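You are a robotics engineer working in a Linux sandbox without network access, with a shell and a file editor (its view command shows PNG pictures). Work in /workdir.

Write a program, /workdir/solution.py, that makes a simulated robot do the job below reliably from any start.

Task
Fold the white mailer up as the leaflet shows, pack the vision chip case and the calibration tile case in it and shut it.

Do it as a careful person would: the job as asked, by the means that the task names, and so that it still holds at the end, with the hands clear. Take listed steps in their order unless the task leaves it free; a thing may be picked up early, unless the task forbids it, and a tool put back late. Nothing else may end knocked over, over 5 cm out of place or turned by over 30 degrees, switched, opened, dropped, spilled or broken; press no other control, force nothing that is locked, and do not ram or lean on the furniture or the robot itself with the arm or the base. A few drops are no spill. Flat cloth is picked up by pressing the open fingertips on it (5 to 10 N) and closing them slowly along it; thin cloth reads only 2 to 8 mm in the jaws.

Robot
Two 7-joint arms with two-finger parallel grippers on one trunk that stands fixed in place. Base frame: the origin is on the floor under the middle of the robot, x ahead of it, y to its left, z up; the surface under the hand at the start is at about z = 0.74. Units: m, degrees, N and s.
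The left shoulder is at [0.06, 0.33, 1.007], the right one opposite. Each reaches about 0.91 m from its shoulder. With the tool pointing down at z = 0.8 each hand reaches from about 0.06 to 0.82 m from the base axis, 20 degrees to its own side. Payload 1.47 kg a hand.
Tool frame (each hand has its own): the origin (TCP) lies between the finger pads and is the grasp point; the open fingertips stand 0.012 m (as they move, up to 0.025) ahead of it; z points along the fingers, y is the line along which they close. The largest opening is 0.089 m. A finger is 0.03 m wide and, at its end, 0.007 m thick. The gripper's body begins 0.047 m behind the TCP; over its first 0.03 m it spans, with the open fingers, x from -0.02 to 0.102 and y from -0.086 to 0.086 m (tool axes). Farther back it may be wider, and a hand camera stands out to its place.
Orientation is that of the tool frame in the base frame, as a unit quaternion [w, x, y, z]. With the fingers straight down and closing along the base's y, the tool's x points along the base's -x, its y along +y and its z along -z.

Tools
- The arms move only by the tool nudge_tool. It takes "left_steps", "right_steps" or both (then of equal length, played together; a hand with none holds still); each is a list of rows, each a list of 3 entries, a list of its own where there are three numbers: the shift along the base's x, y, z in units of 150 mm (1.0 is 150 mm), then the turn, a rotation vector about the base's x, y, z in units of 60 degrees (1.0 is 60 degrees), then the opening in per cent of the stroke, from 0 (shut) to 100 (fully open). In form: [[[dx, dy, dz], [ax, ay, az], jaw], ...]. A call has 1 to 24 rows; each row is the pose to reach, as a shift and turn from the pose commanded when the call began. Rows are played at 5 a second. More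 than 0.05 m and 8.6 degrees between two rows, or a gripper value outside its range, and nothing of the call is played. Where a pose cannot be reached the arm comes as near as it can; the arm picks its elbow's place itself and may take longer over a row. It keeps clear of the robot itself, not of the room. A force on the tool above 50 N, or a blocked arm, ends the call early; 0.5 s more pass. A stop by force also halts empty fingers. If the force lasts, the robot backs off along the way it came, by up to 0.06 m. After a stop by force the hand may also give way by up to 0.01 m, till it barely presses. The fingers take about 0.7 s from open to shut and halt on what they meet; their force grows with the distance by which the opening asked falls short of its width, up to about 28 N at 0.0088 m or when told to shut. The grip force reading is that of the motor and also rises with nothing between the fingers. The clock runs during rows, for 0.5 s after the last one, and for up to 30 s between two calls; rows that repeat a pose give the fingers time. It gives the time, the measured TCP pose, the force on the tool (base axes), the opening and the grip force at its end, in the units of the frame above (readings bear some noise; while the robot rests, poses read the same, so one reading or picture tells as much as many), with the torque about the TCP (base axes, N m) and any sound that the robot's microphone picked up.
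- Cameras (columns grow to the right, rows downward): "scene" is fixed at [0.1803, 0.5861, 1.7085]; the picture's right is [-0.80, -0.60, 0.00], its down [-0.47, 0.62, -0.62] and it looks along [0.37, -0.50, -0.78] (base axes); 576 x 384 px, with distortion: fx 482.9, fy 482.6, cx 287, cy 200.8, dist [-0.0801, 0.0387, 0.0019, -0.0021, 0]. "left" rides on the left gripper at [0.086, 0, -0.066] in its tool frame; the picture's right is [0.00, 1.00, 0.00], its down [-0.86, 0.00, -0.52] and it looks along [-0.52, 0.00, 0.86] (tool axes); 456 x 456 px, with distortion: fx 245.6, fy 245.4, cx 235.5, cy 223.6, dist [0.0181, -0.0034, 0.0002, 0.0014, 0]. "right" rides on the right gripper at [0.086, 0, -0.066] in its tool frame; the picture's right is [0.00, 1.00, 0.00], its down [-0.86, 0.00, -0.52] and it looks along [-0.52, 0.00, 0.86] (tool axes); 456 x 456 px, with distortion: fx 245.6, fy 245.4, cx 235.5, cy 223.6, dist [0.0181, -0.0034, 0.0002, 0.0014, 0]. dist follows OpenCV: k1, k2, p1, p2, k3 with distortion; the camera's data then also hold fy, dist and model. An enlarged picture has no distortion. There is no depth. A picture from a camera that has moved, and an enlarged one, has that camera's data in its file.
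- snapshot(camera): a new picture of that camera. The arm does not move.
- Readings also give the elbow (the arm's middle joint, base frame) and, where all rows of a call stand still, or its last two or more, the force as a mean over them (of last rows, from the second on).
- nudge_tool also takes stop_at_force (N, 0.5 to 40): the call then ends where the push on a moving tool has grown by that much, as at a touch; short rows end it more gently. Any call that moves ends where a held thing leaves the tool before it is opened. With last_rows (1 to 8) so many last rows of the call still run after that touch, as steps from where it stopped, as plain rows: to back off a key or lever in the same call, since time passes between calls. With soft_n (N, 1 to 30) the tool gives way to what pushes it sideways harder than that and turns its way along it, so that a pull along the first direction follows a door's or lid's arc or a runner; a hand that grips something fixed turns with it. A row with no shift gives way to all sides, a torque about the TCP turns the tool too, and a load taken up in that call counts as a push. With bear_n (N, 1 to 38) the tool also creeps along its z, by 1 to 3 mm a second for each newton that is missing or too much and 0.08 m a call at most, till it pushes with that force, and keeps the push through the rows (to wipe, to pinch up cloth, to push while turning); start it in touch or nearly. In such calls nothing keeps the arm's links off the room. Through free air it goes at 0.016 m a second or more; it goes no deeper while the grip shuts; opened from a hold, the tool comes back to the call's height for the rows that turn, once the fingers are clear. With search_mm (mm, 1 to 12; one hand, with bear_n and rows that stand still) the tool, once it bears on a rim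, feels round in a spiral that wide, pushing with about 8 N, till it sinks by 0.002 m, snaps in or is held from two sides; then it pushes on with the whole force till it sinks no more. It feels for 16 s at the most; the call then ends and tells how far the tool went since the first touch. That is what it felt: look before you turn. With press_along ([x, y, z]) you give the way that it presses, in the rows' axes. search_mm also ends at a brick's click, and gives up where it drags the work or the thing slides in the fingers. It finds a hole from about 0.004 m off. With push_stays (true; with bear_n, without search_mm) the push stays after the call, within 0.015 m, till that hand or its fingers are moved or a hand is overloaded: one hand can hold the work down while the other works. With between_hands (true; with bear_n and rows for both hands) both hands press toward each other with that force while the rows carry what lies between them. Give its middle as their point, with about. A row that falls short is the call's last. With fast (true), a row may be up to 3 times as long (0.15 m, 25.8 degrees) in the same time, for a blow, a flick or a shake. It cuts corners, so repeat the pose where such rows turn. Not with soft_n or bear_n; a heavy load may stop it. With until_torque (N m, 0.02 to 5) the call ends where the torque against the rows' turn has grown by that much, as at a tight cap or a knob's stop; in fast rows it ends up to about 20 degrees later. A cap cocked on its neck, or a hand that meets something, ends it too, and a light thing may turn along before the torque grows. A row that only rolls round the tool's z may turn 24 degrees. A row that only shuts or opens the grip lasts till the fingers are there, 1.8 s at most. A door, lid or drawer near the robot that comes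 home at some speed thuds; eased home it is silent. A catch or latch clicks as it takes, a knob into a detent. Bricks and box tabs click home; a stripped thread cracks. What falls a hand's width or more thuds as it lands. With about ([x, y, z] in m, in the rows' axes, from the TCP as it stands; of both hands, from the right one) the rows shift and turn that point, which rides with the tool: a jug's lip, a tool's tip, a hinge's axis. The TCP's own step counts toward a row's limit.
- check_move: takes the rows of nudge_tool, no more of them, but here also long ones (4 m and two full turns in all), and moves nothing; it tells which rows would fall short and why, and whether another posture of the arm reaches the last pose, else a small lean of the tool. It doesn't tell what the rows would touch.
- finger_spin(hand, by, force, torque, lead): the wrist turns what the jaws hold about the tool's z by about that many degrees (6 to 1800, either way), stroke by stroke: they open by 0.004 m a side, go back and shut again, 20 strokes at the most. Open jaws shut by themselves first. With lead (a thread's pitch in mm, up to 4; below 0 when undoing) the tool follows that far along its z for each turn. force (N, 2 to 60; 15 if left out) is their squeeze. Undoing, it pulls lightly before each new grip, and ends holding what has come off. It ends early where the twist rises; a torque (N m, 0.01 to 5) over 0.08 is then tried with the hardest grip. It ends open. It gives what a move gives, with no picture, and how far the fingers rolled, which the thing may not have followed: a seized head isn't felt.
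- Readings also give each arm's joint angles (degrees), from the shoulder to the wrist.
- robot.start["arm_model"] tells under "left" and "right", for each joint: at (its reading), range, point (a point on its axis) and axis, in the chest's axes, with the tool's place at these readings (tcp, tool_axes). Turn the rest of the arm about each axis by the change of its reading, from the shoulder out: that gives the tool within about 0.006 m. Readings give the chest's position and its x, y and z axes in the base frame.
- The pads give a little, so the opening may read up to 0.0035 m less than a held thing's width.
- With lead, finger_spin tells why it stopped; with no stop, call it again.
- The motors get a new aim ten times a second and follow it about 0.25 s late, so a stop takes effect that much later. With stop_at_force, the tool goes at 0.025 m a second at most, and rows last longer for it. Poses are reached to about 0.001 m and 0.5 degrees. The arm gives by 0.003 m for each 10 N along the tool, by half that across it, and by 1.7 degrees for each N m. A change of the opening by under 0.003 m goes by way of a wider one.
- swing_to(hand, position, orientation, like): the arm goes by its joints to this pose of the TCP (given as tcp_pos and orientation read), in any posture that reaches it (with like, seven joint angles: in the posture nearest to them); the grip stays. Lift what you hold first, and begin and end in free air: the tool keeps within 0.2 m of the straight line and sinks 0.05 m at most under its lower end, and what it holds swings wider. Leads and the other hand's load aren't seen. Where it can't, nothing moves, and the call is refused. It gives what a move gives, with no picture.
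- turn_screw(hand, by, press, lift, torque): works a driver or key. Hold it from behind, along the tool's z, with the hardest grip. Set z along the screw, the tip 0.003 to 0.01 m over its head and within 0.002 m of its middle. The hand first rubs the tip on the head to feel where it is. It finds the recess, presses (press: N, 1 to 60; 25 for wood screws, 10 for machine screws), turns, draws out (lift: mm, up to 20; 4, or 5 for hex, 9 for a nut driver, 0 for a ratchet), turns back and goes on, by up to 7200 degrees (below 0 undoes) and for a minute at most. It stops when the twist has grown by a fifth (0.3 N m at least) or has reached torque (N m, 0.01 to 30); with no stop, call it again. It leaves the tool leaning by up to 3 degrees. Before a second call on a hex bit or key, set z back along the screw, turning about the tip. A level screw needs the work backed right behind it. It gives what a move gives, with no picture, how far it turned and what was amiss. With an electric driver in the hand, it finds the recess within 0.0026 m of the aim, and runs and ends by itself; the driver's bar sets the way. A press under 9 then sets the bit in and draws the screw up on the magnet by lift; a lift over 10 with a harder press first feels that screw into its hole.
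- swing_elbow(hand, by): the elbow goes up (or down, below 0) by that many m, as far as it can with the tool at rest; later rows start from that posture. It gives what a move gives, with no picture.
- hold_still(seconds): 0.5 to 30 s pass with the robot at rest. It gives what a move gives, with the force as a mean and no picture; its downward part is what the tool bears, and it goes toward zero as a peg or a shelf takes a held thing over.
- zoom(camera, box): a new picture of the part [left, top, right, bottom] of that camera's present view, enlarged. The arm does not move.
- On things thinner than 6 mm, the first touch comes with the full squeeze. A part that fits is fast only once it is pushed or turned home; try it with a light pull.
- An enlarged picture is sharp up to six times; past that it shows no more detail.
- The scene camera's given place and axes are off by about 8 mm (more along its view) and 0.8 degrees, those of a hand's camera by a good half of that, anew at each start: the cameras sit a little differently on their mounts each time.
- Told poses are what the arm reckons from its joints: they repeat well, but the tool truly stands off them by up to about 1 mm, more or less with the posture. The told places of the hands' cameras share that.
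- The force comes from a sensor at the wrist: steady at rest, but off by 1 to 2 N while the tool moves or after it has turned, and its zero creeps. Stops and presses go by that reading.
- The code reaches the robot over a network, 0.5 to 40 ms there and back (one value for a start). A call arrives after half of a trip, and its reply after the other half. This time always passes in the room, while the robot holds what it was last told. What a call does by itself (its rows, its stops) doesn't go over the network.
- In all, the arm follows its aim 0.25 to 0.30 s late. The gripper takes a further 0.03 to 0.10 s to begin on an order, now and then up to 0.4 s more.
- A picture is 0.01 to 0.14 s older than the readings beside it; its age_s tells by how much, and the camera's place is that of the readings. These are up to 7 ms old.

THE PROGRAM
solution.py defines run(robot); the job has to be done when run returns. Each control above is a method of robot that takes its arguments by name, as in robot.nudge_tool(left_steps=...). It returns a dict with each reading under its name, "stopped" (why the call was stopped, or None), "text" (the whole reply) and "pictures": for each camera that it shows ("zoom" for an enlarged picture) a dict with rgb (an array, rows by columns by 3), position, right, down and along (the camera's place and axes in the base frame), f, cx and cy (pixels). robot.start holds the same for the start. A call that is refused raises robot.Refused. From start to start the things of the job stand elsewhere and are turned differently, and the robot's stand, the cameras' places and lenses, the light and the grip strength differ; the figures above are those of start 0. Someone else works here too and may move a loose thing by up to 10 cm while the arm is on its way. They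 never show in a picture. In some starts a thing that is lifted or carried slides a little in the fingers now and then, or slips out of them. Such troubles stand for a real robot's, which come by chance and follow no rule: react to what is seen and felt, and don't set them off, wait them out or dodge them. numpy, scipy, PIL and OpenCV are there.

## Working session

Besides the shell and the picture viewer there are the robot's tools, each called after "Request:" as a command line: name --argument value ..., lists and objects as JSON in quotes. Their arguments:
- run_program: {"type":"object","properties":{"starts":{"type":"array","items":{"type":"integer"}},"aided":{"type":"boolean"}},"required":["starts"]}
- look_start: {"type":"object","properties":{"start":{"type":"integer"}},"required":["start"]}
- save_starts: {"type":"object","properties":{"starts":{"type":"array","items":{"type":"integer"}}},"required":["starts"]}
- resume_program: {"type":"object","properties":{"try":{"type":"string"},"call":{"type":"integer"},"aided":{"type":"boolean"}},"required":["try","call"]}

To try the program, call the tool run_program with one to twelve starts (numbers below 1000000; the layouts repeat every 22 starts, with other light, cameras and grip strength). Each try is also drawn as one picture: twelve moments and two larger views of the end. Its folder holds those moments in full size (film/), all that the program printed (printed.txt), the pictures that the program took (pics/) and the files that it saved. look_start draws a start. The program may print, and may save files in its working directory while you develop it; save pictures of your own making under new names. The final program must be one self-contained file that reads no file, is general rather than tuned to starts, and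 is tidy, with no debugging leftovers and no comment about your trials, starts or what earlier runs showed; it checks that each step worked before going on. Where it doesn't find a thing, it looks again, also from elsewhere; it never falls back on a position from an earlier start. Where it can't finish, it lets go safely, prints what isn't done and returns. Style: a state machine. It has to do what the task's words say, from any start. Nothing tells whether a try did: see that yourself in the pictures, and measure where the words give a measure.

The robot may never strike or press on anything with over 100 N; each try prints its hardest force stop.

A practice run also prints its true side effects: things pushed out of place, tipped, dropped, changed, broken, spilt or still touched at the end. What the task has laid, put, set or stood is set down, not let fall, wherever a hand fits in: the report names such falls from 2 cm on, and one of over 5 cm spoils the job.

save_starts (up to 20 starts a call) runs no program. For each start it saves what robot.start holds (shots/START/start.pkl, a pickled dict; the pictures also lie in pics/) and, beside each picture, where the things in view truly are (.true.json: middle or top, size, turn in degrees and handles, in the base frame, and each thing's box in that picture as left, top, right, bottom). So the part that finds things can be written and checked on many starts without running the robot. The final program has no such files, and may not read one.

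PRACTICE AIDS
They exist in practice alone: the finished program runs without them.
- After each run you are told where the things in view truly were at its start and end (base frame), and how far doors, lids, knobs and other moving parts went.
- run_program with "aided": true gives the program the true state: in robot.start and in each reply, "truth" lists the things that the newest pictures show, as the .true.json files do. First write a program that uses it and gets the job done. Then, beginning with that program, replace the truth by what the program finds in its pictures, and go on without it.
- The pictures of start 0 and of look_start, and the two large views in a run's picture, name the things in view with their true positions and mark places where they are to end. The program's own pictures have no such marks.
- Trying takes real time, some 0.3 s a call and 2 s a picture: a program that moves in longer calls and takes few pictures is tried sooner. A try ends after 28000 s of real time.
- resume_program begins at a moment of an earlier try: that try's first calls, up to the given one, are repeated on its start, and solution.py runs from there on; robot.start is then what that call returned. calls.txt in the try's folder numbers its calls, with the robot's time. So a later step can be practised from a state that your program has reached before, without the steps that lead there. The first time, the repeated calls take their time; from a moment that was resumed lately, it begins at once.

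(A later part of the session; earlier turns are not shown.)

```bash
cd /workdir && ls && ls dev runs | head -100 && cat all.sh && wc -l dev/*.py
```

```text
MUJOCO_LOG.TXT
__pycache__
all.sh
dev
lg.sh
mk.sh
pics
runs
shots
solution.py
start0
view
dev:
cam.py
dbg.py
e1.py
e10.py
e11.py
e12.py
e13.py
e2.py
e3.py
e4.py
e5.py
e6.py
e7.py
e8.py
e9.py
lib0.py
loc.py
p0_base.py
p1_see.py
p2_fold.py
p3_slide.py
p4_pack.py
p5_job.py
rep.py
sim.py
tile.py

runs:
002_start0
003_start2
004_start8
005_start8
006_start8
007_start8
008_start8
009_start8
010_start8
011_start8
012_start8
013_start8
014_start8
015_start8
016_start8
017_start8
018_start8
019_start8
020_start8
021_start8
022_start8
023_start8
024_start8
025_start8
026_start8
027_start8
028_start8
029_start8
030_start18
030_start2
031_start18
032_start15
032_start3
032_start5
033_start15
033_start18
#!/bin/bash
/workdir/mk.sh p0_base.py p1_see.py p2_fold.py p3_slide.py p4_pack.py p5_job.py dbg.py "$@"
    22 dev/cam.py
    64 dev/dbg.py
    25 dev/e1.py
    21 dev/e10.py
    17 dev/e11.py
    30 dev/e12.py
    27 dev/e13.py
    15 dev/e2.py
    21 dev/e3.py
    25 dev/e4.py
    33 dev/e5.py
    39 dev/e6.py
    34 dev/e7.py
    27 dev/e8.py
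    19 dev/e9.py
    92 dev/lib0.py
    19 dev/loc.py
   297 dev/p0_base.py
   270 dev/p1_see.py
   321 dev/p2_fold.py
    74 dev/p3_slide.py
    67 dev/p4_pack.py
   208 dev/p5_job.py
    10 dev/rep.py
   197 dev/sim.py
    14 dev/tile.py
  1988 total
```

```bash
cd /workdir && cat dev/p0_base.py dev/p1_see.py
```

```text
"""Folds a roll-end mailer from its flat blank, packs two cases in it and shuts it.

Lengths are in mm and angles in degrees. The mailer's frame lies on the table under the middle of
its floor, with x to its right side wall and y to its lid. It is folded with its front to the robot.
"""
import itertools
import re
from collections import namedtuple

import cv2
import numpy as np
from scipy.spatial.transform import Rotation

# ---------------------------------------------------------------- geometry

LEFT, RIGHT = -1, 1
HAND = {LEFT: "left", RIGHT: "right"}
SHOULDER = {LEFT: (60, 330, 1007), RIGHT: (60, -330, 1007)}
TABLE_Z = 740.0
STROKE = 88.9
GIVE = 0.42  # how far an arm gives for each N

Pose = namedtuple("Pose", "p R jaw")


def vec(*values):
    return np.array(values, float)


def sin(angle):
    return np.sin(np.radians(angle))


def cos(angle):
    return np.cos(np.radians(angle))


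def wrap(angle, period=360.0):
    return (angle + period / 2) % period - period / 2


def heading_of(direction):
    return np.degrees(np.arctan2(direction[1], direction[0]))


def rx(a):
    return np.array([[1, 0, 0], [0, cos(a), -sin(a)], [0, sin(a), cos(a)]])


def ry(a):
    return np.array([[cos(a), 0, sin(a)], [0, 1, 0], [-sin(a), 0, cos(a)]])


def rz(a):
    return np.array([[cos(a), -sin(a), 0], [sin(a), cos(a), 0], [0, 0, 1]])


def turn_between(start, end):
    return Rotation.from_matrix(end @ start.T).as_rotvec(degrees=True)


def blend(a, b, share):
    turn = Rotation.from_rotvec(share * turn_between(a.R, b.R), degrees=True).as_matrix()
    return Pose(a.p + share * (b.p - a.p), turn @ a.R, a.jaw + share * (b.jaw - a.jaw))


def down(heading=0.0):
    """The tool pointing straight down, with its camera on the side of this heading."""
    return rz(heading) @ np.diag([1.0, -1.0, -1.0])


def tip_reach(jaw):
    """How far the fingertips stand ahead of the TCP: they swing on 55 mm links."""
    return np.sqrt(55.0 ** 2 - (jaw / 2 - 9.5) ** 2) - 29.9 - 0.5 * jaw / STROKE


def tip_pose(point, R, jaw=0.0, finger=0):
    """The pose with the middle of the fingertips, or one pad's end (finger = +-1), at a point."""
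    return Pose(np.asarray(point, float) - R @ vec(0, finger * jaw / 2, tip_reach(jaw)), R, jaw)


class Frame:
    """A place and heading on the table."""

    def __init__(self, x, y, yaw):
        self.x, self.y, self.yaw = float(x), float(y), float(wrap(yaw))
        self.origin, self.R = vec(x, y, TABLE_Z), rz(yaw)

    def world(self, points):
        return np.asarray(points, float) @ self.R.T + self.origin

    def local(self, points):
        return (np.asarray(points, float) - self.origin) @ self.R

    def near(self, other, distance, angle, period=360.0):
        return np.linalg.norm(self.origin - other.origin) < distance and abs(wrap(self.yaw - other.yaw, period)) < angle

    def pose(self, side, point, R, jaw=0.0, finger=0):
        """A tip_pose given for the right half of this frame, mirrored for the left."""
        local = tip_pose(point, R, jaw, finger)
        mirror = np.diag([side, 1.0, 1.0])
        return Pose(self.world(mirror @ local.p), self.R @ mirror @ R @ np.diag([1.0, side, 1.0]), jaw)


class Trouble(Exception):
    """A step did not work."""


# ---------------------------------------------------------------- arms

def rows_between(a, b, step, turn):
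    only_rolls = np.allclose(a.p, b.p) and np.allclose(a.R[:, 2], b.R[:, 2])
    return max(np.linalg.norm(b.p - a.p) / step, np.linalg.norm(turn_between(a.R, b.R)) / (23 if only_rolls else turn))


def lean_and_twist(side, pose):
    """A tool's lean from the vertical, its bearing from the shoulder and its camera's turn from that."""
    lean = Rotation.align_vectors([pose.R[:, 2]], [[0, 0, -1]])[0]
    bearing = heading_of(pose.p - SHOULDER[side])
    return lean.as_rotvec(), bearing, wrap(heading_of(lean.inv().apply(pose.R[:, 0])) - bearing)


def halfway(side, a, b):
    """The pose between two others on the way that never turns the camera past the shoulder, where the wrist ends."""
    lean, bearing, twist = ((p + q) / 2 for p, q in zip(lean_and_twist(side, a), lean_and_twist(side, b)))
    return blend(a, b, 0.5)._replace(R=Rotation.from_rotvec(lean).as_matrix() @ down(bearing + twist))


def upright_posture(model, side, pose):
    """The joint angles that reach a pose with the elbow straight up."""
    _, bearing, twist = lean_and_twist(side, pose)
    angles = vec(side * bearing, 20, 0, 100, 0, 60, -side * twist)
    for _ in range(60):
        R, shift, joints = np.eye(3), vec(0, 0, SHOULDER[side][2]), []
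        for point, axis, turn in zip(model["point"], model["axis"], angles - model["at"]):
            point, axis = R @ vec(*point) * 1000 + shift, R @ axis
            joints.append((point, axis))
            about = Rotation.from_rotvec(axis * turn, degrees=True).as_matrix()
            R, shift = about @ R, about @ (shift - point) + point
        tcp = R @ vec(*model["tcp"]) * 1000 + shift
        effect = np.array([[*np.cross(axis, tcp - point) / 300, *axis] for point, axis in joints]).T
        effect[:, 2] = 0
        error = np.r_[np.degrees(pose.p - tcp) / 300, turn_between(R @ np.transpose(model["tool_axes"]), pose.R)]
        step = np.linalg.solve(effect.T @ effect + 1e-3 * np.eye(7), effect.T @ error)
        angles += step / max(1, abs(step).max() / 15)
    return np.clip(angles, *np.transpose(model["range"]))


class Arms:
    """Moves the hands through poses and keeps track of what was last commanded."""

    def __init__(self, robot):
        self.robot = robot
        self.reply = robot.start
        self.aim = {side: self.measured(side) for side in HAND}
        self.heard = ""

    def measured(self, side):
        name = HAND[side]
        w, x, y, z = self.reply[name + "_orientation"]
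        return Pose(1000 * vec(*self.reply[name + "_tcp_pos"]), Rotation.from_quat([x, y, z, w]).as_matrix(),
                    min(STROKE, 1000 * self.reply[name + "_grip_width"]))

    def tip(self, side, finger=0):
        p, R, jaw = self.measured(side)
        return p + R @ vec(0, finger * jaw / 2, tip_reach(jaw))

    def force(self, side):
        return vec(*self.reply[HAND[side] + "_wrist_force"])

    def take(self, reply):
        self.reply = reply
        self.heard += reply["text"]

    def wait(self, seconds):
        self.take(self.robot.hold_still(seconds=seconds))

    def swing(self, side, pose):
        """Takes a hand through free air to a pose, and its arm to the posture with the elbow up."""
        like = upright_posture(self.robot.start["arm_model"][HAND[side]], side, pose)
        x, y, z, w = Rotation.from_matrix(pose.R).as_quat().tolist()
        self.take(self.robot.swing_to(hand=HAND[side], position=(pose.p / 1000).tolist(),
                                      orientation=[w, x, y, z], like=like.tolist()))
        self.aim[side] = pose._replace(jaw=self.aim[side].jaw)
        if self.reply["stopped"]:
            self.aim[side] = self.measured(side)
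            raise Trouble(f"the {HAND[side]} arm was stopped: {self.reply['stopped']}")

    def go(self, side, *path, **options):
        return self.move({side: path}, **options)

    def move(self, paths, step=40.0, turn=8.0, touch=None, carrying=False):
        """Plays the hands' paths together, in rows of at most this step and turn.

        With touch (N) it ends at a touch and tells whether there was one.
        """
        rows = self.rows(paths, step, turn)
        options = {"stop_at_force": touch} if touch else {}
        while rows:
            part = rows[:24]
            steps = {HAND[side] + "_steps": [self.relative(side, row[side]) for row in part] for side in part[0]}
            self.take(self.robot.nudge_tool(**steps, **options))
            why = self.reply["stopped"]
            if "out of reach" in self.reply["text"]:
                self.aim.update({side: self.measured(side)._replace(jaw=self.aim[side].jaw) for side in part[0]})
                raise Trouble("a pose was out of reach")
            if not why:
                self.aim.update(part[-1])
                rows = rows[24:]
            elif touch and "as much as was asked" in self.reply["text"]:
                for side in part[0]:
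                    self.aim[side] = self.nearest_on(side, [self.aim[side]] + [row[side] for row in part])
                return True
            else:
                before = self.aim
                self.aim = {side: self.measured(side)._replace(jaw=before[side].jaw) for side in HAND}
                card_slid_off = re.search(r"row (\d+).*left the tool", why)
                if carrying or not card_slid_off:
                    raise Trouble(f"a move was {why}")
                rest = [{**before, **row} for row in rows[int(card_slid_off.group(1)) - 1:]]
                rows = self.rows({side: [row[side] for row in rest] for side in HAND}, step, turn)
        return False

    def rows(self, paths, step, turn):
        rows, last = [], {side: self.aim[side] for side in paths}
        for index in range(max(len(path) for path in paths.values())):
            goals = [{side: path[min(index, len(path) - 1)] for side, path in paths.items()}]
            if any(np.linalg.norm(turn_between(last[side].R, goals[0][side].R)) > 60 for side in paths):
                goals.insert(0, {side: halfway(side, last[side], goals[0][side]) for side in paths})
            for goal in goals:
                need = max(rows_between(last[side], goal[side], step, turn) for side in paths)
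                count = max(1, int(np.ceil(need - 1e-6)))
                rows += [{side: blend(last[side], goal[side], i / count) for side in paths} for i in range(1, count + 1)]
                last = goal
        return rows

    def relative(self, side, pose):
        start = self.aim[side]
        return [((pose.p - start.p) / 150).tolist(), (turn_between(start.R, pose.R) / 60).tolist(),
                float(np.clip(100 * pose.jaw / STROKE, 0, 100))]

    def nearest_on(self, side, path):
        here = self.measured(side).p
        near = []
        for a, b in zip(path, path[1:]):
            along = b.p - a.p
            near.append(blend(a, b, np.clip((here - a.p) @ along / max(along @ along, 1e-9), 0, 1)))
        return min(near, key=lambda pose: np.linalg.norm(pose.p - here))


# ---------------------------------------------------------------- the mailer's shape

CARD = 3.0
Panel = namedtuple("Panel", "parent pivot axis outline")


def blank_panels():
    """Each panel of the flat blank: its parent, a point and the direction of its crease, its outline."""
    def whole(half):
        return half + [(-x, y) for x, y in reversed(half)]

    ear = [(100, 62.2), (150, 62.2), (153.8, 66.2), (153.8, 102), (129, 116), (100, 118)]
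    panels = {
        "floor": (None, (0, 0), (1, 0), whole([(103.2, -59), (103.2, 59)])),
        "front": ("floor", (0, -59), (-1, 0), whole([(100.7, -120), (100.7, -59)])),
        "back": ("floor", (0, 59), (1, 0), whole([(100.7, 59), (100.7, 120)])),
        "lid": ("back", (0, 120), (1, 0), whole([(92.5, 120), (92.5, 235)])),
        "tuck": ("lid", (0, 235), (1, 0),
                 whole([(87, 235), (87, 267), (85.5, 276), (81, 283), (74, 287.5), (65, 289)])),
    }
    for side, name in HAND.items():
        half = {
            "front ear": ("front", 100, [(x, -y) for x, y in reversed(ear)]),
            "back ear": ("back", 100, ear),
            "outer": ("floor", 103.2, [(103.2, -60.5), (164.4, -60.5), (164.4, 60.5), (103.2, 60.5)]),
            "top": (name + " outer", 164.4, [(164.4, -56), (171, -56), (171, 56), (164.4, 56)]),
            "inner": (name + " top", 171, [(171, -56), (229.2, -53), (229.2, 53), (171, 56)]),
            "front tab": (name + " inner", 229.2, [(229.2, -42), (233, -40), (233, -22), (229.2, -20)]),
            "back tab": (name + " inner", 229.2, [(229.2, 20), (233, 22), (233, 40), (229.2, 42)]),
            "wing": ("lid", 92, [(92, 122.5), (100, 124), (109, 128), (118, 134.5), (126, 143), (134, 155),
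                                 (143, 171.5), (143, 210), (92, 228)]),
        }
        for part, (parent, crease, outline) in half.items():
            panels[f"{name} {part}"] = (parent, (side * crease, 0), (0, -side),
                                        [(side * x, y) for x, y in outline][::side])
    return {name: Panel(parent, vec(*pivot, CARD / 2), vec(*axis, 0), vec(*[(x, y, CARD / 2) for x, y in outline]))
            for name, (parent, pivot, axis, outline) in panels.items()}


PANELS = blank_panels()
MIDDLE = vec(0, 50, 0)

Case = namedtuple("Case", "name side size colour marks")
CASES = [Case("vision chip case", LEFT, (85, 48, 18), "blue", 0.0),
         Case("calibration tile case", RIGHT, (70, 52, 18), "black", 0.12)]


def panel_solids(angles):
    """The corners of each panel, in the mailer's frame, with the creases bent to these angles."""
    placed, solids = {None: (np.eye(3), np.zeros(3))}, []
    for name, panel in PANELS.items():
        R, shift = placed[panel.parent]
        bend = cv2.Rodrigues(panel.axis * np.radians(angles.get(name, 0.0)))[0]
        R, shift = placed[name] = R @ bend, shift + R @ (panel.pivot - bend @ panel.pivot)
        solids.append(np.vstack([panel.outline + (0, 0, z) for z in (-CARD / 2, CARD / 2)]) @ R.T + shift)
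    return solids


def frame_of(state):
    return Frame(state["x"], state["y"], state["yaw"])


def mailer_solids(state):
    frame = frame_of(state)
    return [frame.world(solid) for solid in panel_solids(state)]


def case_solids(state):
    corners = vec(*itertools.product((-0.5, 0.5), (-0.5, 0.5), (0, 1)))
    return [frame_of(state).world(corners * state["size"])]


# ---------------------------------------------------------------- seeing

# A "state" is a dict of what is known: the table's edge, a thing's place, its creases, the cameras' mounts.
PLACE = ["x", "y", "yaw"]
FREE_DEPTH = 450.0  # of the table in front of the leaflet
MOUNT = {side: [(side, index) for index in range(6)] for side in HAND}


def blur(image, sigma):
    return cv2.GaussianBlur(np.float32(image), (0, 0), sigma)


class View:
    """A hand camera's picture, with its pixels told apart by how their colour differs from the table's."""

    def __init__(self, side, picture, jaw):
        self.side = side
        self.position = 1000 * vec(*picture["position"])
        self.axes = vec(picture["right"], picture["down"], picture["along"])
        self.focal, self.centre = vec(picture["f"], picture["fy"]), vec(picture["cx"], picture["cy"])
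        lens = np.diag([*self.focal, 1.0])
        lens[:2, 2] = self.centre
        rgb = blur(cv2.undistort(np.ascontiguousarray(picture["rgb"]), lens, vec(*picture["dist"])), 0.7) + 1
        self.open = self.past_fingers(rgb.shape[:2], jaw)
        warmth, light = np.log(rgb[..., 0] / rgb[..., 2]), rgb.mean(axis=2)
        smooth = blur(warmth, 3)
        wood = self.open & (smooth > np.percentile(smooth[self.open], 93) - 0.12)
        warmth, light = warmth - np.median(warmth[wood]), light / np.median(light[wood])
        self.table = np.clip((warmth + 0.26) / 0.16, 0, 1) * (light > 0.4)
        self.blue = (warmth < -0.62) & (light > 0.4)
        speck = 2 * round(1500 / (self.position[2] - TABLE_Z + 40)) + 1  # pixels; wider than the tile's white squares
        body = cv2.morphologyEx(light, cv2.MORPH_OPEN, cv2.getStructuringElement(cv2.MORPH_ELLIPSE, (speck, speck)))
        self.black = (warmth < -0.17) & (body < 1.05) & ~self.blue
        self.marks = light - body > 0.45

    def past_fingers(self, shape, jaw):
        """The pixels that the gripper does not hide."""
        mask = np.pad(np.ones(np.subtract(shape, 12), np.uint8), 6)
        pad = jaw / 2
        finger = vec((pad - 9, 6, 120), (pad + 18, 6, 120), (pad + 24, 33, 80), (pad + 80, 50, 70), (pad - 9, 75, 70))
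        for side in HAND:
            pixels = finger[:, :2] * (side, 1) / finger[:, 2:] * self.focal + self.centre
            cv2.fillPoly(mask, [np.int32(pixels)], 0)
        mask[int(self.centre[1] + 0.7 * self.focal[1]):] = 0
        return mask > 0

    def camera(self, state):
        """The camera's place and axes, corrected for how it sits on its mount."""
        mount = vec(*[state.get(key, 0.0) for key in MOUNT[self.side]])
        return self.position + mount[:3] @ self.axes, cv2.Rodrigues(mount[3:] / 400)[0] @ self.axes

    def project(self, state, points):
        position, axes = self.camera(state)
        local = (points - position) @ axes.T
        return local[..., :2] / np.maximum(local[..., 2:], 20) * self.focal + self.centre

    def ground(self, state, pixels, height=0.0):
        """Where the rays of these pixels come down to a height over the table."""
        position, axes = self.camera(state)
        rays = ((pixels - self.centre) / self.focal) @ axes[:2] + axes[2]
        return position + rays * (TABLE_Z + height - position[2]) / np.minimum(rays[..., 2:], -0.01)

    def draw(self, state, solids, shrink=1, fine=3):
        """How much of each pixel these convex solids cover."""
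        size = np.floor_divide(self.open.shape, shrink)
        image = np.zeros(size * fine, np.uint8)
        pixels = np.int32(np.round(16 * ((self.project(state, np.vstack(solids)) + 0.5) * fine / shrink - 0.5)))
        for corners in np.split(pixels, np.cumsum([len(solid) for solid in solids[:-1]], dtype=int)):
            cv2.fillConvexPoly(image, cv2.convexHull(corners), 255, shift=4)
        return np.float32(cv2.resize(image, size[::-1], interpolation=cv2.INTER_AREA)) / 255


class Outline:
    """Fits a model to what is seen of a thing: per view, the pixels that show it and those that can tell."""

    def __init__(self, solids, sights):
        self.solids = solids
        self.sights = {shrink: [(view, *(cv2.resize(np.float32(mask), None, fx=1 / shrink, fy=1 / shrink,
                                                    interpolation=cv2.INTER_AREA) for mask in masks))
                                for view, *masks in sights] for shrink in (1, 2, 4)}

    def errors(self, state, shrink):
        solids = self.solids(state)
        return [(view.draw(state, solids, shrink) - seen) * known for view, seen, known in self.sights[shrink]]

    def cost(self, state, shrink=4):
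        return sum(float((error ** 2).sum()) for error in self.errors(state, shrink)) * shrink ** 2

    def misfit(self, state):
        """The wrong pixels on and near the model, as a share of its own."""
        wrong = area = 0.0
        for view, seen, known in self.sights[2]:
            model = view.draw(state, self.solids(state), 2)
            wrong += ((abs(model - seen) > 0.7) * known * cv2.dilate(model, np.ones((15, 15)))).sum()
            area += (model * known).sum()
        return (wrong + 5) / (area + 5)

    def fit(self, state, free, scales=((4, 4.0), (4, 1.5), (2, 1.2))):
        """Gauss-Newton steps on the blurred difference, from coarse to fine."""
        def residual(values):
            return np.concatenate([blur(error, sigma).ravel()
                                   for error in self.errors({**state, **dict(zip(free, values))}, shrink)])

        first = values = vec(*[state.get(key, 0.0) for key in free])
        for shrink, sigma in scales:
            for _ in range(6):
                slopes = np.array([residual(values + step) - residual(values - step)
                                   for step in np.eye(len(free)) * shrink * 0.6], float) / (shrink * 1.2)
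                prior = 0.02 / shrink ** 2
                step = np.linalg.solve(slopes @ slopes.T + prior * np.eye(len(free)),
                                       slopes @ residual(values) + prior * (values - first))
                values = values - step / max(1, abs(step).max() / (4 * shrink))
                if abs(step).max() < 0.1 * shrink:
                    break
        return {**state, **dict(zip(free, values))}


def table_edge(state, views):
    """The x of the table's near edge."""
    xs, firsts = np.arange(200.0, 620), []
    for view in views:
        rows = view.position[1] + view.side * np.arange(0, 260, 5)
        pixels = np.float32(view.project(state, np.stack(np.broadcast_arrays(xs, rows[:, None], TABLE_Z), axis=2)))
        table = cv2.remap(np.float32(view.table * view.open), pixels, None, cv2.INTER_LINEAR) > 0.65
        table = cv2.morphologyEx(np.uint8(table), cv2.MORPH_OPEN, np.ones((3, 21)))
        firsts += [xs[row.argmax()] for row in table if row.any()]
    if len(firsts) < 15:
        raise Trouble("the table's edge is not to be seen")
    return float(np.percentile(firsts, 35))


def mailer_outline(state, views):
    sights = []
    for view in views:
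        x, y, _ = np.moveaxis(view.ground(state, np.moveaxis(np.indices(view.open.shape)[::-1], 0, 2)), 2, 0)
        over_table = (x > state["edge"] + 4) & (x < state["edge"] + FREE_DEPTH) & (abs(y) < 490)
        sights.append((view, 1 - view.table, view.open & over_table & (blur(view.blue, 3) < 0.1)))
    return Outline(mailer_solids, sights)


def find_blank(state, views):
    """The flat blank, wherever it lies and however it is turned."""
    outline = mailer_outline(state, views)

    def best_at(yaw):
        spots = itertools.product(state["edge"] + np.arange(60, 330, 65), np.arange(-195, 196, 65))
        return min(({**state, **dict(zip(PLACE, (*(spot - (rz(yaw) @ MIDDLE)[:2]), yaw)))} for spot in spots),
                   key=outline.cost)

    rough = [outline.fit(best_at(yaw), PLACE, [(4, 4.0)]) for yaw in range(-180, 180, 30)]
    return outline.fit(min(rough, key=outline.cost), PLACE)


def find_case(state, view, case):
    """Where a case lies, if this view shows it."""
    colour = blur(getattr(view, case.colour) & view.open, 1.5) > 0.5
    count, blobs = cv2.connectedComponents(np.uint8(colour))
    found = []
    for index in range(1, count):
        hull = cv2.convexHull(cv2.findNonZero(np.uint8(blobs == index)))
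        rim = np.float32(view.ground(state, hull[:, 0], case.size[2] / 2)[:, :2])
        (x, y), sides, yaw = cv2.minAreaRect(rim)
        seen = cv2.fillConvexPoly(np.zeros(colour.shape, np.uint8), hull, 1)
        if not 0 < x - state["edge"] < FREE_DEPTH or view.marks[seen > 0].mean() < case.marks \
                or not np.allclose(sorted(sides), sorted(case.size[:2]), rtol=0.55):
            continue
        CUR['marks']=view.marks[seen > 0].mean()
        outline = Outline(case_solids, [(view, seen, view.open)])
        for turn in (0, 90):
            fitted = outline.fit({**state, "size": case.size, "x": x, "y": y, "yaw": yaw + turn}, PLACE, [(2, 1.5)])
            found.append((outline.cost(fitted, 2) / seen.sum(), frame_of(fitted)))
    misfit, frame = min(found, key=lambda pair: pair[0], default=(1.0, None)); CUR['misfit']=misfit
    return frame if misfit < 0.12 else None


def lookout(side, x=550.0, out=360.0, height=320.0, camera=90.0):
    """A pose from which a hand looks down and across the table."""
    return tip_pose((x, -side * out, TABLE_Z + height), down(-side * camera))


class Eyes:
    """Looks with the hand cameras and keeps the state."""

    def __init__(self, arms):
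        self.arms = arms
        self.state = {}
        self.latest = None

    def view(self, side, *path):
        path = path or [self.arms.aim[side]]
        self.arms.go(side, *path, path[-1], path[-1])
        picture = self.arms.robot.snapshot(camera=HAND[side])["pictures"][HAND[side]]
        self.latest = View(side, picture, self.arms.measured(side).jaw)
        return self.latest

    def survey(self):
        """Finds the table's edge and the blank, and from several views of it how the cameras sit."""
        self.arms.move({side: [lookout(side)] for side in HAND})
        far, near = [self.view(side) for side in HAND], []
        state = {"edge": table_edge({}, far)}
        x = min(state["edge"] + 170, 600)
        for side in HAND:
            near += [self.view(side, lookout(side, x, 90, 280)), self.view(side, lookout(side, x - 60, -40, 270, -130))]
            self.arms.go(side, lookout(side))
        outline = mailer_outline(state, near + far)
        state = outline.fit(find_blank(state, near[::2]), PLACE + MOUNT[LEFT] + MOUNT[RIGHT])
        if outline.misfit(state) > 0.03:
            raise Trouble("the flat mailer is not to be seen")
        self.state = {**state, "edge": table_edge(state, far)}

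    def mailer(self, view, creases):
        """Brings the mailer's place and these creases up to date; tells whether the view shows it."""
        outline = mailer_outline(self.state, [view])

        def settle(state):
            state = outline.fit(state, PLACE, [(4, 4.0)])
            for name, likely in creases.items():
                state = min(({**state, name: angle} for angle in (likely, *range(0, likely, 15))),
                            key=lambda guess: outline.cost(guess, 2) + 0.5 * abs(guess[name] - likely))
            return outline.fit(state, PLACE + list(creases), [(4, 1.5), (2, 1.2)])

        state = settle({**self.state, **creases})
        if outline.misfit(state) > 0.03:
            shifts = itertools.product(range(-120, 121, 40), range(-120, 121, 40), range(-40, 41, 20))
            guesses = [{**self.state, **{key: self.state[key] + by for key, by in zip(PLACE, shift)}} for shift in shifts]
            state = min([state] + [settle(guess) for guess in sorted(guesses, key=outline.cost)[:3]], key=outline.cost)
        show_fit(view, state, outline, creases)
        if outline.misfit(state) > 0.1:
            return False
        self.state = state
        return True

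    def case(self, case):
        """Looks for a case from one place after another."""
        edge = self.state["edge"]
        spots = [(550, 360), (min(edge + 300, 620), 260), (edge + 70, 200), (550, 430)]
        for side in (case.side, -case.side):
            for spot in spots:
                frame = find_case(self.state, self.view(side, lookout(side, *spot)), case)
                if frame:
                    return frame
            self.arms.go(side, lookout(side))
        raise Trouble(f"the {case.name} is not to be seen")
```

```bash
cd /workdir && cat dev/p2_fold.py dev/p3_slide.py
```

```text
# ---------------------------------------------------------------- folding

def on_panel(angle, along, off=CARD / 2):
    """(outward, up) from a crease to a point on the outside of a panel that is raised by an angle."""
    return vec(along * cos(angle) + off * sin(angle), along * sin(angle) - off * cos(angle))


def under_edge(angle, length, depth, tilt):
    """The same for the end of a tilted pad that reaches in under the panel's edge by a depth."""
    return on_panel(angle, length) - on_panel(max(angle, 90 - tilt), depth, 0)


def lifted(pose, by):
    return pose._replace(p=pose.p + vec(0, 0, by))


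def backed(pose, by):
    return pose._replace(p=pose.p - by * pose.R[:, 2])


def sweep(first, last, step):
    return np.linspace(first, last, int(np.ceil(abs(last - first) / step)) + 1)


def ramp(value, *pairs):
    return float(np.interp(value, *zip(*pairs)))


class Folder:
    """The hand movements that fold the mailer, which lies in self.box."""

    SET_TIME = 6.0

    def __init__(self, arms):
        self.arms = arms
        self.box = None
        self.way_out = {}

    def ready(self):
        """Brings the hands to the middle, where they have room to turn, and the elbows up."""
        arms = self.arms
        spots = {side: vec(500, -side * 260, 1050) for side in HAND}
        twists = {side: lean_and_twist(side, arms.aim[side])[2] for side in HAND}
        arms.move({side: [Pose(spots[side], down(heading_of(spots[side] - SHOULDER[side]) + twists[side]), 0)]
                   for side in HAND})
        for side in HAND:
            arms.swing(side, Pose(spots[side], down(-side * 90), 0))

    def aside(self, side, camera=0.0):
        return self.box.pose(side, (215, -10, 130), ry(20) @ down(camera))

    def press(self, side, pose, force=24.0):
        """Lowers a hand from just above something until it presses straight down on it with this force."""
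        arms = self.arms
        arms.go(side, lifted(pose, 4))
        free, felt, aim = arms.force(side), np.zeros(3), pose.p
        for _ in range(14):
            step = (felt - vec(0, 0, force)) * GIVE * 0.7
            aim = aim + np.clip(step, -3, 3)
            arms.go(side, pose._replace(p=aim))
            felt = arms.force(side) - free; log('   press', aim - pose.p, felt)
            if felt[2] > 0.8 * force and np.hypot(*felt[:2]) < 0.2 * force:
                return
            if felt[2] < 2 and pose.p[2] - aim[2] > 12:
                break
        if felt[2] < 0.6 * force:
            raise Trouble("the pressing hand got no hold")

    def back_wall(self, overhang, begun=0.0):
        """Levers the blank up by its overhanging front to get a finger under the lid, then swings that over."""
        arms, box = self.arms, self.box
        slant = rx(45) @ down(180)
        holder = box.pose(LEFT, (10, -27, CARD + 3), slant)
        lever = box.pose(LEFT, (30, -98, CARD + 3), slant)

        def lifter(angle, x=68.0, jaw=48.0):
            R = rz(ramp(angle, (25, 0), (75, 70), (110, 80))) @ ry(ramp(angle, (25, 62), (80, 15), (130, 0))) \
                @ rx(ramp(angle, (8, 10), (30, 22))) @ down(90)
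            below = ramp(angle, (8, 11), (30, 15), (80, 2))
            out, up = on_panel(angle, ramp(angle, (25, 200), (80, 186)), below)
            return box.pose(RIGHT, (x - ramp(angle, (25, 0), (80, 6)), 59 + out, CARD / 2 + up), R, jaw, 1)

        first = max(8, begun)
        arms.move({LEFT: [self.aside(LEFT), lifted(lever, 80), lifted(lever, 6)],
                   RIGHT: [self.aside(RIGHT), lifted(lifter(first, 96), 80), lifter(first, 96)]})
        if begun < 8:
            arms.go(LEFT, lifted(lever, -2 - (overhang - 8) * sin(15)), step=3); show('seesaw')
        arms.go(RIGHT, lifter(first), step=8); show('under')
        arms.go(LEFT, lifted(lever, 6), step=4)
        arms.go(LEFT, lifted(holder, 16))
        self.press(LEFT, holder, 33); show('hold')
        arms.go(RIGHT, *[lifter(a) for a in sweep(first + 6, 137, 6)]); show(137)
        arms.wait(self.SET_TIME)
        arms.go(RIGHT, *[lifter(a, jaw=56) for a in sweep(137, 70, 10)], lifted(lifter(70, jaw=56), 70)); show('rest')
        self.way_out = {LEFT: [lifted(holder, 34), box.pose(LEFT, (150, -80, 90), down(100)), self.aside(LEFT)],
                        RIGHT: [box.pose(RIGHT, (200, 100, 270), down(170), 34),
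                                box.pose(RIGHT, (230, -30, 230), down(60)), self.aside(RIGHT)]}

    def front_wall(self):
        """Hooks a finger under the overhanging front wall and lays it far enough over to stay upright."""
        arms, box = self.arms, self.box
        holder = box.pose(LEFT, (36, 12, CARD + 5), ry(20) @ down())

        def lifter(angle, length=60.0):
            tilt = ramp(angle, (20, 38), (90, 22))
            out, up = under_edge(angle, length, 12, tilt)
            return box.pose(RIGHT, (65, -59 - out, CARD / 2 + up), rx(tilt) @ down(180), 34, -1)

        self.way_out[LEFT] = [lifted(holder, 15), box.pose(LEFT, (36, 0, 100), ry(20) @ down()), self.aside(LEFT)]
        turning = [self.aside(RIGHT, camera) for camera in (0, 90, 180)]
        arms.go(RIGHT, *turning, box.pose(RIGHT, (180, -130, 120), rx(20) @ down(180), 34))
        arms.move({LEFT: self.way_out[LEFT][::-1], RIGHT: [lifted(lifter(0, 76), 40)]})
        self.press(LEFT, holder, 28); show('hold')
        arms.go(RIGHT, lifter(-2, 76), lifter(-2), step=12); show('edge')
        arms.go(RIGHT, *[lifter(a) for a in sweep(8, 60, 10)]); show(60)
        arms.go(RIGHT, *[lifter(a) for a in sweep(70, 140, 10)])
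        arms.go(RIGHT, *[lifter(a) for a in sweep(141, 161, 0.9)]); show(162)
        arms.wait(self.SET_TIME)
        arms.go(RIGHT, *[lifter(a) for a in sweep(150, 80, 15)], lifted(lifter(80), 40)); show('rest')
        arms.go(RIGHT, *turning[::-1])

    def ear(self, side, end):
        """Folds in the front (end = -1) or back (+1) ear of one side."""
        arms, box = self.arms, self.box
        first, wall = (-30, 60) if end < 0 else (0, 62)

        def pusher(angle, gap=0.0):
            out, inward = on_panel(angle, ramp(angle, (0, 45), (90, 38)), ramp(angle, (0, 14), (90, 13)) + gap)
            R = rz(-end * ramp(angle, (0, -10), (30, -5), (140, 35))) @ ry(40) @ down()
            return box.pose(side, (100 + out, end * (wall - inward), ramp(angle, (0, 16), (90, 23))), R)

        arms.go(side, backed(pusher(first, 14), 80), pusher(first, 14))
        arms.go(side, *[pusher(a) for a in sweep(first, 30, 15)]); show('ear30')
        arms.go(side, *[pusher(a) for a in sweep(45, 155, 15)]); show('ear')
        arms.wait(3.0)
        arms.go(side, *[pusher(a) for a in sweep(135, 75, 20)], backed(pusher(70), 70), self.aside(side)); show('rest')

    def side_wall(self, side):
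        """Raises a side wall and rolls its inner wall over the ears until its tabs are home."""
        arms, box = self.arms, self.box

        def hand(x, z, jaw=0.0, tilt=0.0):
            return box.pose(side, (x, -8, z), ry(tilt) @ rx(4) @ down(270), jaw, 1)

        def lifter(angle, gap=0.0):
            out, up = on_panel(angle, 126)
            return hand(103.2 + out + 18 + gap, up - 22)

        def roll(angle):
            """The point on the inner wall's outside that is pushed when it is rolled over by this angle."""
            along, off = ramp(angle, (25, 35), (80, 47)), ramp(angle, (0, 19), (25, 10), (90, 1.5))
            up, inward = on_panel(min(90, 0.7 * angle), 6.6, 0) + on_panel(angle, along, off)
            return 103.2 - inward, max(62.7 + up, 21)

        def squeezer(angle):
            """The tabs have to slide over the floor, so the last of the way leads a little upward."""
            x, z = roll(angle)
            tilt = ramp(angle, (110, 6), (150, -10))
            return hand(x, z, (104.7 - x) * cos(tilt) - (62.7 - z) * sin(tilt) + ramp(angle, (110, 8), (160, 2), (180, 0)), tilt)

        over = [box.pose(side, (170, -25, 150), down(camera)) for camera in (20, 140, 260)]
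        arms.go(side, *over, lifted(lifter(40, 4), 70), lifter(40, 4))
        arms.go(side, *[lifter(a) for a in sweep(46, 90, 8)]); show(90)
        arms.go(side, *[hand(*roll(a)) for a in sweep(10, 95, 12)]); show('flat')
        arms.go(side, *[hand(*roll(95), jaw, -6) for jaw in sweep(0, 80, 14)], hand(*roll(110), 80, 6)); show('open')
        for angle in sweep(112, 180, 10):
            arms.go(side, squeezer(angle))
        arms.go(side, arms.aim[side]._replace(jaw=0)); show('squeeze')
        arms.go(side, hand(100, 24)); show('upright')
        arms.go(side, hand(88, 24, 24), hand(88, 76, 24), hand(98, 76)); show('open')
        self.press(side, hand(98, 66)); show('home')
        arms.go(side, hand(98, 100), *over[::-1], self.aside(side)); show('rest')

    def on_lid(self, lean, x, along, inward=0.0):
        """A point by the open lid, which stands in line with the back wall at this angle."""
        out, up = on_panel(lean, 61 + along, -inward)
        return vec(x, 59 + out, CARD / 2 + up)

    def tuck(self, side, begun=0.0):
        """Creases the tuck flap no further than needed: its spring will keep the lid shut."""
        arms, box = self.arms, self.box

        def on_flap(angle, jaw=0.0):
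            along, inward = on_panel(angle, 32, 0)
            return box.pose(side, self.on_lid(87, 66, 115 + along, inward), rx(angle - 3) @ ry(74) @ down(), jaw)

        self.pinch(side, lambda jaw: on_flap(begun, 1.3 * jaw), "tuck flap")
        arms.go(side, *[on_flap(a) for a in sweep(begun, 122, 8)]); show(120)
        arms.go(side, *[on_flap(a) for a in sweep(114, 60, 8)], on_flap(60, 30), backed(on_flap(60, 30), 120), self.aside(side)); show('rest')

    def wing(self, side):
        """Pushes a wing round with the back of a finger and then squeezes it toward the lid."""
        arms, box = self.arms, self.box

        def pusher(angle, lean=None):
            lean = lean or ramp(angle, (60, 95), (110, 86))
            out, inward = on_panel(angle, 40, ramp(angle, (0, 12), (100, 1.5)))
            jaw = ramp(angle, (100, 60), (130, inward + 1.5))
            return box.pose(side, self.on_lid(lean, 92 + out + ramp(angle, (0, 0), (60, 6.5)), 46, inward),
                            rx(lean - 90) @ ry(80) @ down(180), jaw, -1)

        arms.go(side, self.aside(side), self.aside(side, 180))
        arms.swing(side, lifted(backed(pusher(0, 76), 80), 20)); show('swung')
        arms.go(side, backed(pusher(0, 76), 40), pusher(0, 76))
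        arms.go(side, *[pusher(a) for a in sweep(0, 45, 15)]); show(45)
        arms.go(side, *[pusher(a) for a in sweep(60, 90, 15)]); show(90)
        arms.go(side, *[pusher(a) for a in sweep(100, 158, 10)]); show('wing')
        arms.wait(self.SET_TIME)
        arms.go(side, *[pusher(a) for a in sweep(145, 75, 15)], backed(pusher(75), 90)); show('rest')
        arms.swing(side, self.aside(side, 180))
        arms.go(side, self.aside(side))

    def shut(self, side):
        """Takes the lid and its tuck flap between the open fingers, leads the flap in and presses the lid down."""
        arms, box = self.arms, self.box

        def spot(lid, along, tuck=0.0, beyond=0.0):
            out, up = on_panel(90 + lid, along, 0) + on_panel(90 + lid + tuck, beyond)
            return vec(-45, 62 + out, 62.5 + up)

        def on_tuck(lid, tuck, gap=0.0):
            tilt, beyond = ramp(lid, (0, -4), (76, 14)), ramp(lid, (0, 36), (76, 28))
            jaw = (beyond * sin(tuck) + CARD + gap) / cos(lid - tilt)
            return box.pose(side, spot(lid, 115, tuck, beyond), rx(tilt) @ down(180), jaw, -1)

        def on_top(lid, along, jaw):
            return box.pose(side, spot(lid, along), down(180), jaw, 1)

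        start = on_tuck(-5, 45, 30)
        arms.go(side, box.pose(side, (215, 10, 200), down(90)), box.pose(side, (180, 30, 260), down(180), start.jaw),
                lifted(start, 40), start); show('over')
        arms.go(side, *[on_tuck(-3, a, ramp(a, (70, 25), (100, 4))) for a in sweep(55, 100, 10)]); show('bent')
        arms.go(side, *[on_tuck(a, 104) for a in sweep(0, 24, 5)]); show(24)
        arms.go(side, *[on_tuck(a, ramp(a, (24, 104), (50, 121))) for a in sweep(27, 50, 4)]); show(50)
        arms.go(side, *[on_tuck(a, ramp(a, (66, 121), (76, 112))) for a in sweep(53, 76, 3)]); show('in')
        arms.go(side, on_top(80, 54, 86)); show('free')
        arms.go(side, *[on_top(a, 54, 86) for a in sweep(83, 92, 3)]); show('90')
        arms.wait(self.SET_TIME)
        arms.go(side, on_top(82, 54, 86), on_top(86, 100, 0)); show('off')
        self.press(side, on_top(89, 100, 0), 12); show('down')
        arms.wait(self.SET_TIME); show('set')
        arms.go(side, on_top(83, 100, 0), lifted(on_top(83, 100, 0), 60), self.aside(side, 180), self.aside(side)); show('rest')

    def start_side_wall(self, side):
        """Tips the mailer up to get a finger under a side wall, and creases that so that it stays half up."""
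        arms, box = self.arms, self.box

        def lifter(angle, along=118.0):
            out, up = on_panel(angle, along, 11)
            return box.pose(side, (103.2 + out, ramp(angle, (20, -32), (80, -20)), max(up, 13)), ry(40) @ down())

        arms.move({-side: [self.on_front(-side), self.on_front(-side, tip=11), self.on_front(-side, tip=22)],
                   side: [self.aside(side), lifted(lifter(0, 155), 50), lifter(0, 155)]}, step=20); show('tipped')
        arms.go(side, lifter(0)); show('under')
        arms.go(-side, self.on_front(-side, tip=11), self.on_front(-side), lifted(self.on_front(-side), -6), step=10); show('down')
        arms.go(side, *[lifter(a, ramp(a, (15, 118), (60, 104))) for a in sweep(15, 90, 10)]); show('up')
        arms.wait(3.0)
        arms.go(side, *[lifter(a, 104) for a in sweep(80, 40, 15)], lifter(38, 150), lifted(lifter(38, 150), 60), self.aside(side)); show('rest')

    def let_go(self, *sides):
        """Takes holding hands off the mailer."""
        paths = {side: self.way_out.pop(side) for side in sides or HAND if side in self.way_out}
        if paths:
            self.arms.move(paths)

    def hold_lid(self, side, lean):
        """Takes the open lid by its root and holds it, and with it the back wall, upright."""
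        arms, box = self.arms, self.box

        def on_root(angle, jaw=0.0):
            return box.pose(side, self.on_lid(angle, 73, 18), rx(angle - 90) @ ry(85) @ down(180), jaw)

        turning = [self.aside(side, camera) for camera in (0, 90, 180)]
        arms.go(side, *turning)
        self.pinch(side, lambda jaw: on_root(lean, jaw), "lid")
        self.way_out[side] = [on_root(93), on_root(84, 50), backed(on_root(84, 50), 80)] + turning[::-1]
        arms.go(side, *[on_root(a) for a in sweep(lean, 93, 5)], lifted(on_root(93), -5)); show('hold')

    def on_front(self, side, jaw=0.0, tip=0.0):
        """A pinch on the front wall, which may tip the mailer up about its back edge."""
        point = vec(0, 59, 0) + rx(-tip) @ vec(38, -118, 32)
        return self.box.pose(side, point, rx(-0.8 * tip) @ ry(17) @ down(), jaw)

    def hold_front(self, side, goal):
        """Takes the mailer by its front wall, slides it to a goal and holds it down."""
        self.pinch(side, lambda jaw: self.on_front(side, jaw), "front wall")
        self.box = goal
        self.way_out[side] = [self.on_front(side), self.on_front(side, 30), backed(self.on_front(side, 30), 75), self.aside(side)]
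        self.arms.move({side: [self.on_front(side), lifted(self.on_front(side), -6)], -side: [self.aside(-side)]}, step=10); show('hold')

    def back_up(self, side):
        """Sets a hand behind the back wall, so that the mailer cannot slide away."""
        behind = self.box.pose(side, (52, 77, 50), rz(5) @ ry(65) @ down(90))
        near = behind._replace(p=behind.p + 12 * self.box.R[:, 1])
        self.way_out[side] = [near, backed(near, 80), self.aside(side, 90), self.aside(side)]
        self.arms.swing(side, backed(near, 170))
        self.arms.go(side, near, behind); show('hold')

    def pinch(self, side, pose, what):
        """Leads the open fingers over a panel, feeling their way, and shuts them on it."""
        arms = self.arms
        arms.go(side, backed(pose(46), 78), backed(pose(46), 36))
        if arms.go(side, pose(46), touch=8):
            raise Trouble(f"the fingers met something on their way to the {what}")
        arms.go(side, pose(0), pose(0), pose(0)); show('pinch')
        if not 1.2 < arms.measured(side).jaw < 8:
            raise Trouble(f"the {what} is not between the fingers")

    def retreat(self):
        """Gets both hands clear from wherever a step has left them."""
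        arms = self.arms
        self.way_out = {}
        loose = {side: arms.measured(side)._replace(jaw=min(STROKE, arms.measured(side).jaw + 14)) for side in HAND}
        low = [side for side in HAND if loose[side].p[2] < TABLE_Z + 270]
        for side in low:
            arms.go(side, loose[side], loose[side], backed(loose[side], 80), step=15)
        for side in low:
            arms.go(side, arms.aim[side]._replace(p=vec(500, arms.aim[side].p[1] - side * 60, TABLE_Z + 300)))
        self.ready()


# ---------------------------------------------------------------- sliding the flat blank

REACH = 705.0  # from the shoulder, with the tool upright
# Opposite places on the blank's rim where two pairs of shut fingertips have it fast between them.
HOLDS = [vec(*pair[::order]) * (side, 1) for pair in
         ([(169, 68), (-169, -68)], [(103, 242), (-169, -68)],
          [(40, 294.5), (50, -125.5)], [(40, 294.5), (-50, -125.5)]) for side in HAND for order in (1, -1)]


def reach_of(side, point):
    return np.hypot(*(point - SHOULDER[side])[:2])


def frames_between(start, end, count=12):
    """The blank's places on the way from one to another, as it turns about its middle."""
    frames = []
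    for share in np.linspace(0, 1, count):
        yaw = start.yaw + share * wrap(end.yaw - start.yaw)
        middle = (1 - share) * start.world(MIDDLE) + share * end.world(MIDDLE)
        frames.append(Frame(*(middle - rz(yaw) @ MIDDLE)[:2], yaw))
    return frames


def plan_stroke(start, goal, edge):
    """A hold for the two hands and the stroke with it that brings the blank nearest to its goal."""
    def possible(hold, frame):
        left, right = frame.world(np.pad(hold, ((0, 0), (0, 1))))
        return (min(left[0], right[0]) > edge + 4 and left[1] - right[1] > 220
                and max(reach_of(LEFT, left), reach_of(RIGHT, right)) < REACH)

    ends = [goal]
    for yaw in sweep(start.yaw + wrap(goal.yaw - start.yaw), start.yaw, 4):
        for depth, across in itertools.product((150, 130, 170, 110, 190), (0, -50, 50)):
            ends.append(Frame(*(vec(edge + depth, goal.y + across, 0) - rz(yaw) @ MIDDLE)[:2], yaw))
    for end, hold in itertools.product(ends, [hold for hold in HOLDS if possible(hold, start)]):
        if possible(hold, end) and all(possible(hold, frame) for frame in frames_between(start, end)):
            return dict(zip(HAND, hold)), frames_between(start, end)
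    return None


def slide_blank(arms, hold, frames):
    """Sets the fingertips on the table at opposite places of the blank and takes it along between them."""
    midway = frames[len(frames) // 2]

    def finger(side, frame, out=(0, 0), z=-1.4):
        bearing = heading_of(midway.world((*hold[side], 0)) - SHOULDER[side])
        heading = 180 * round(wrap(bearing - midway.yaw) / 180)
        return frame.pose(RIGHT, (*(hold[side] + np.sign(hold[side]) * out), z), down(heading))

    start, end = frames[0], frames[-1]
    arms.move({side: [finger(side, start, (12, 12), z) for z in (90, 25)] for side in HAND})
    arms.move({side: [finger(side, start, (12, 12))] for side in HAND}, touch=12)
    if max(arms.tip(side)[2] for side in HAND) > TABLE_Z + CARD / 2:
        raise Trouble("a finger came down on something")
    show('landed')
    arms.move({side: [finger(side, start, (0, 12)), finger(side, start)] for side in HAND}, step=6); show('in')
    arms.move({side: [finger(side, frame) for frame in frames[1:]] for side in HAND}, step=12); show('there')
    arms.move({side: [finger(side, end, (4, 4), z) for z in (-1, 10, 90)] for side in HAND})


def draw_near(arms, side, point):
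    """Lays the fingertips of the outstretched hand on a thing and draws it toward the robot."""
    too_far = max(0.0, reach_of(side, point) - REACH)
    R = rz(heading_of(point - SHOULDER[side])) @ ry(-min(3 + too_far / 4.2, 45)) @ down(side * 90)
    pose = tip_pose(point + (0, 0, 2), R)
    arms.go(side, pose._replace(p=pose.p + (-60, 0, 100)), lifted(pose, 15))
    if not arms.go(side, lifted(pose, -6), touch=2, step=3):
        raise Trouble("there was nothing under the fingers")
    pressing = lifted(arms.measured(side), -2)._replace(jaw=0); show('on')
    drawn = pressing._replace(p=pressing.p - (max(too_far + 40, 70), 0, 0))
    arms.go(side, pressing, drawn, step=8); show('drawn')
    arms.go(side, lifted(drawn, 30), drawn._replace(p=drawn.p + (-30, 0, 120)))
```

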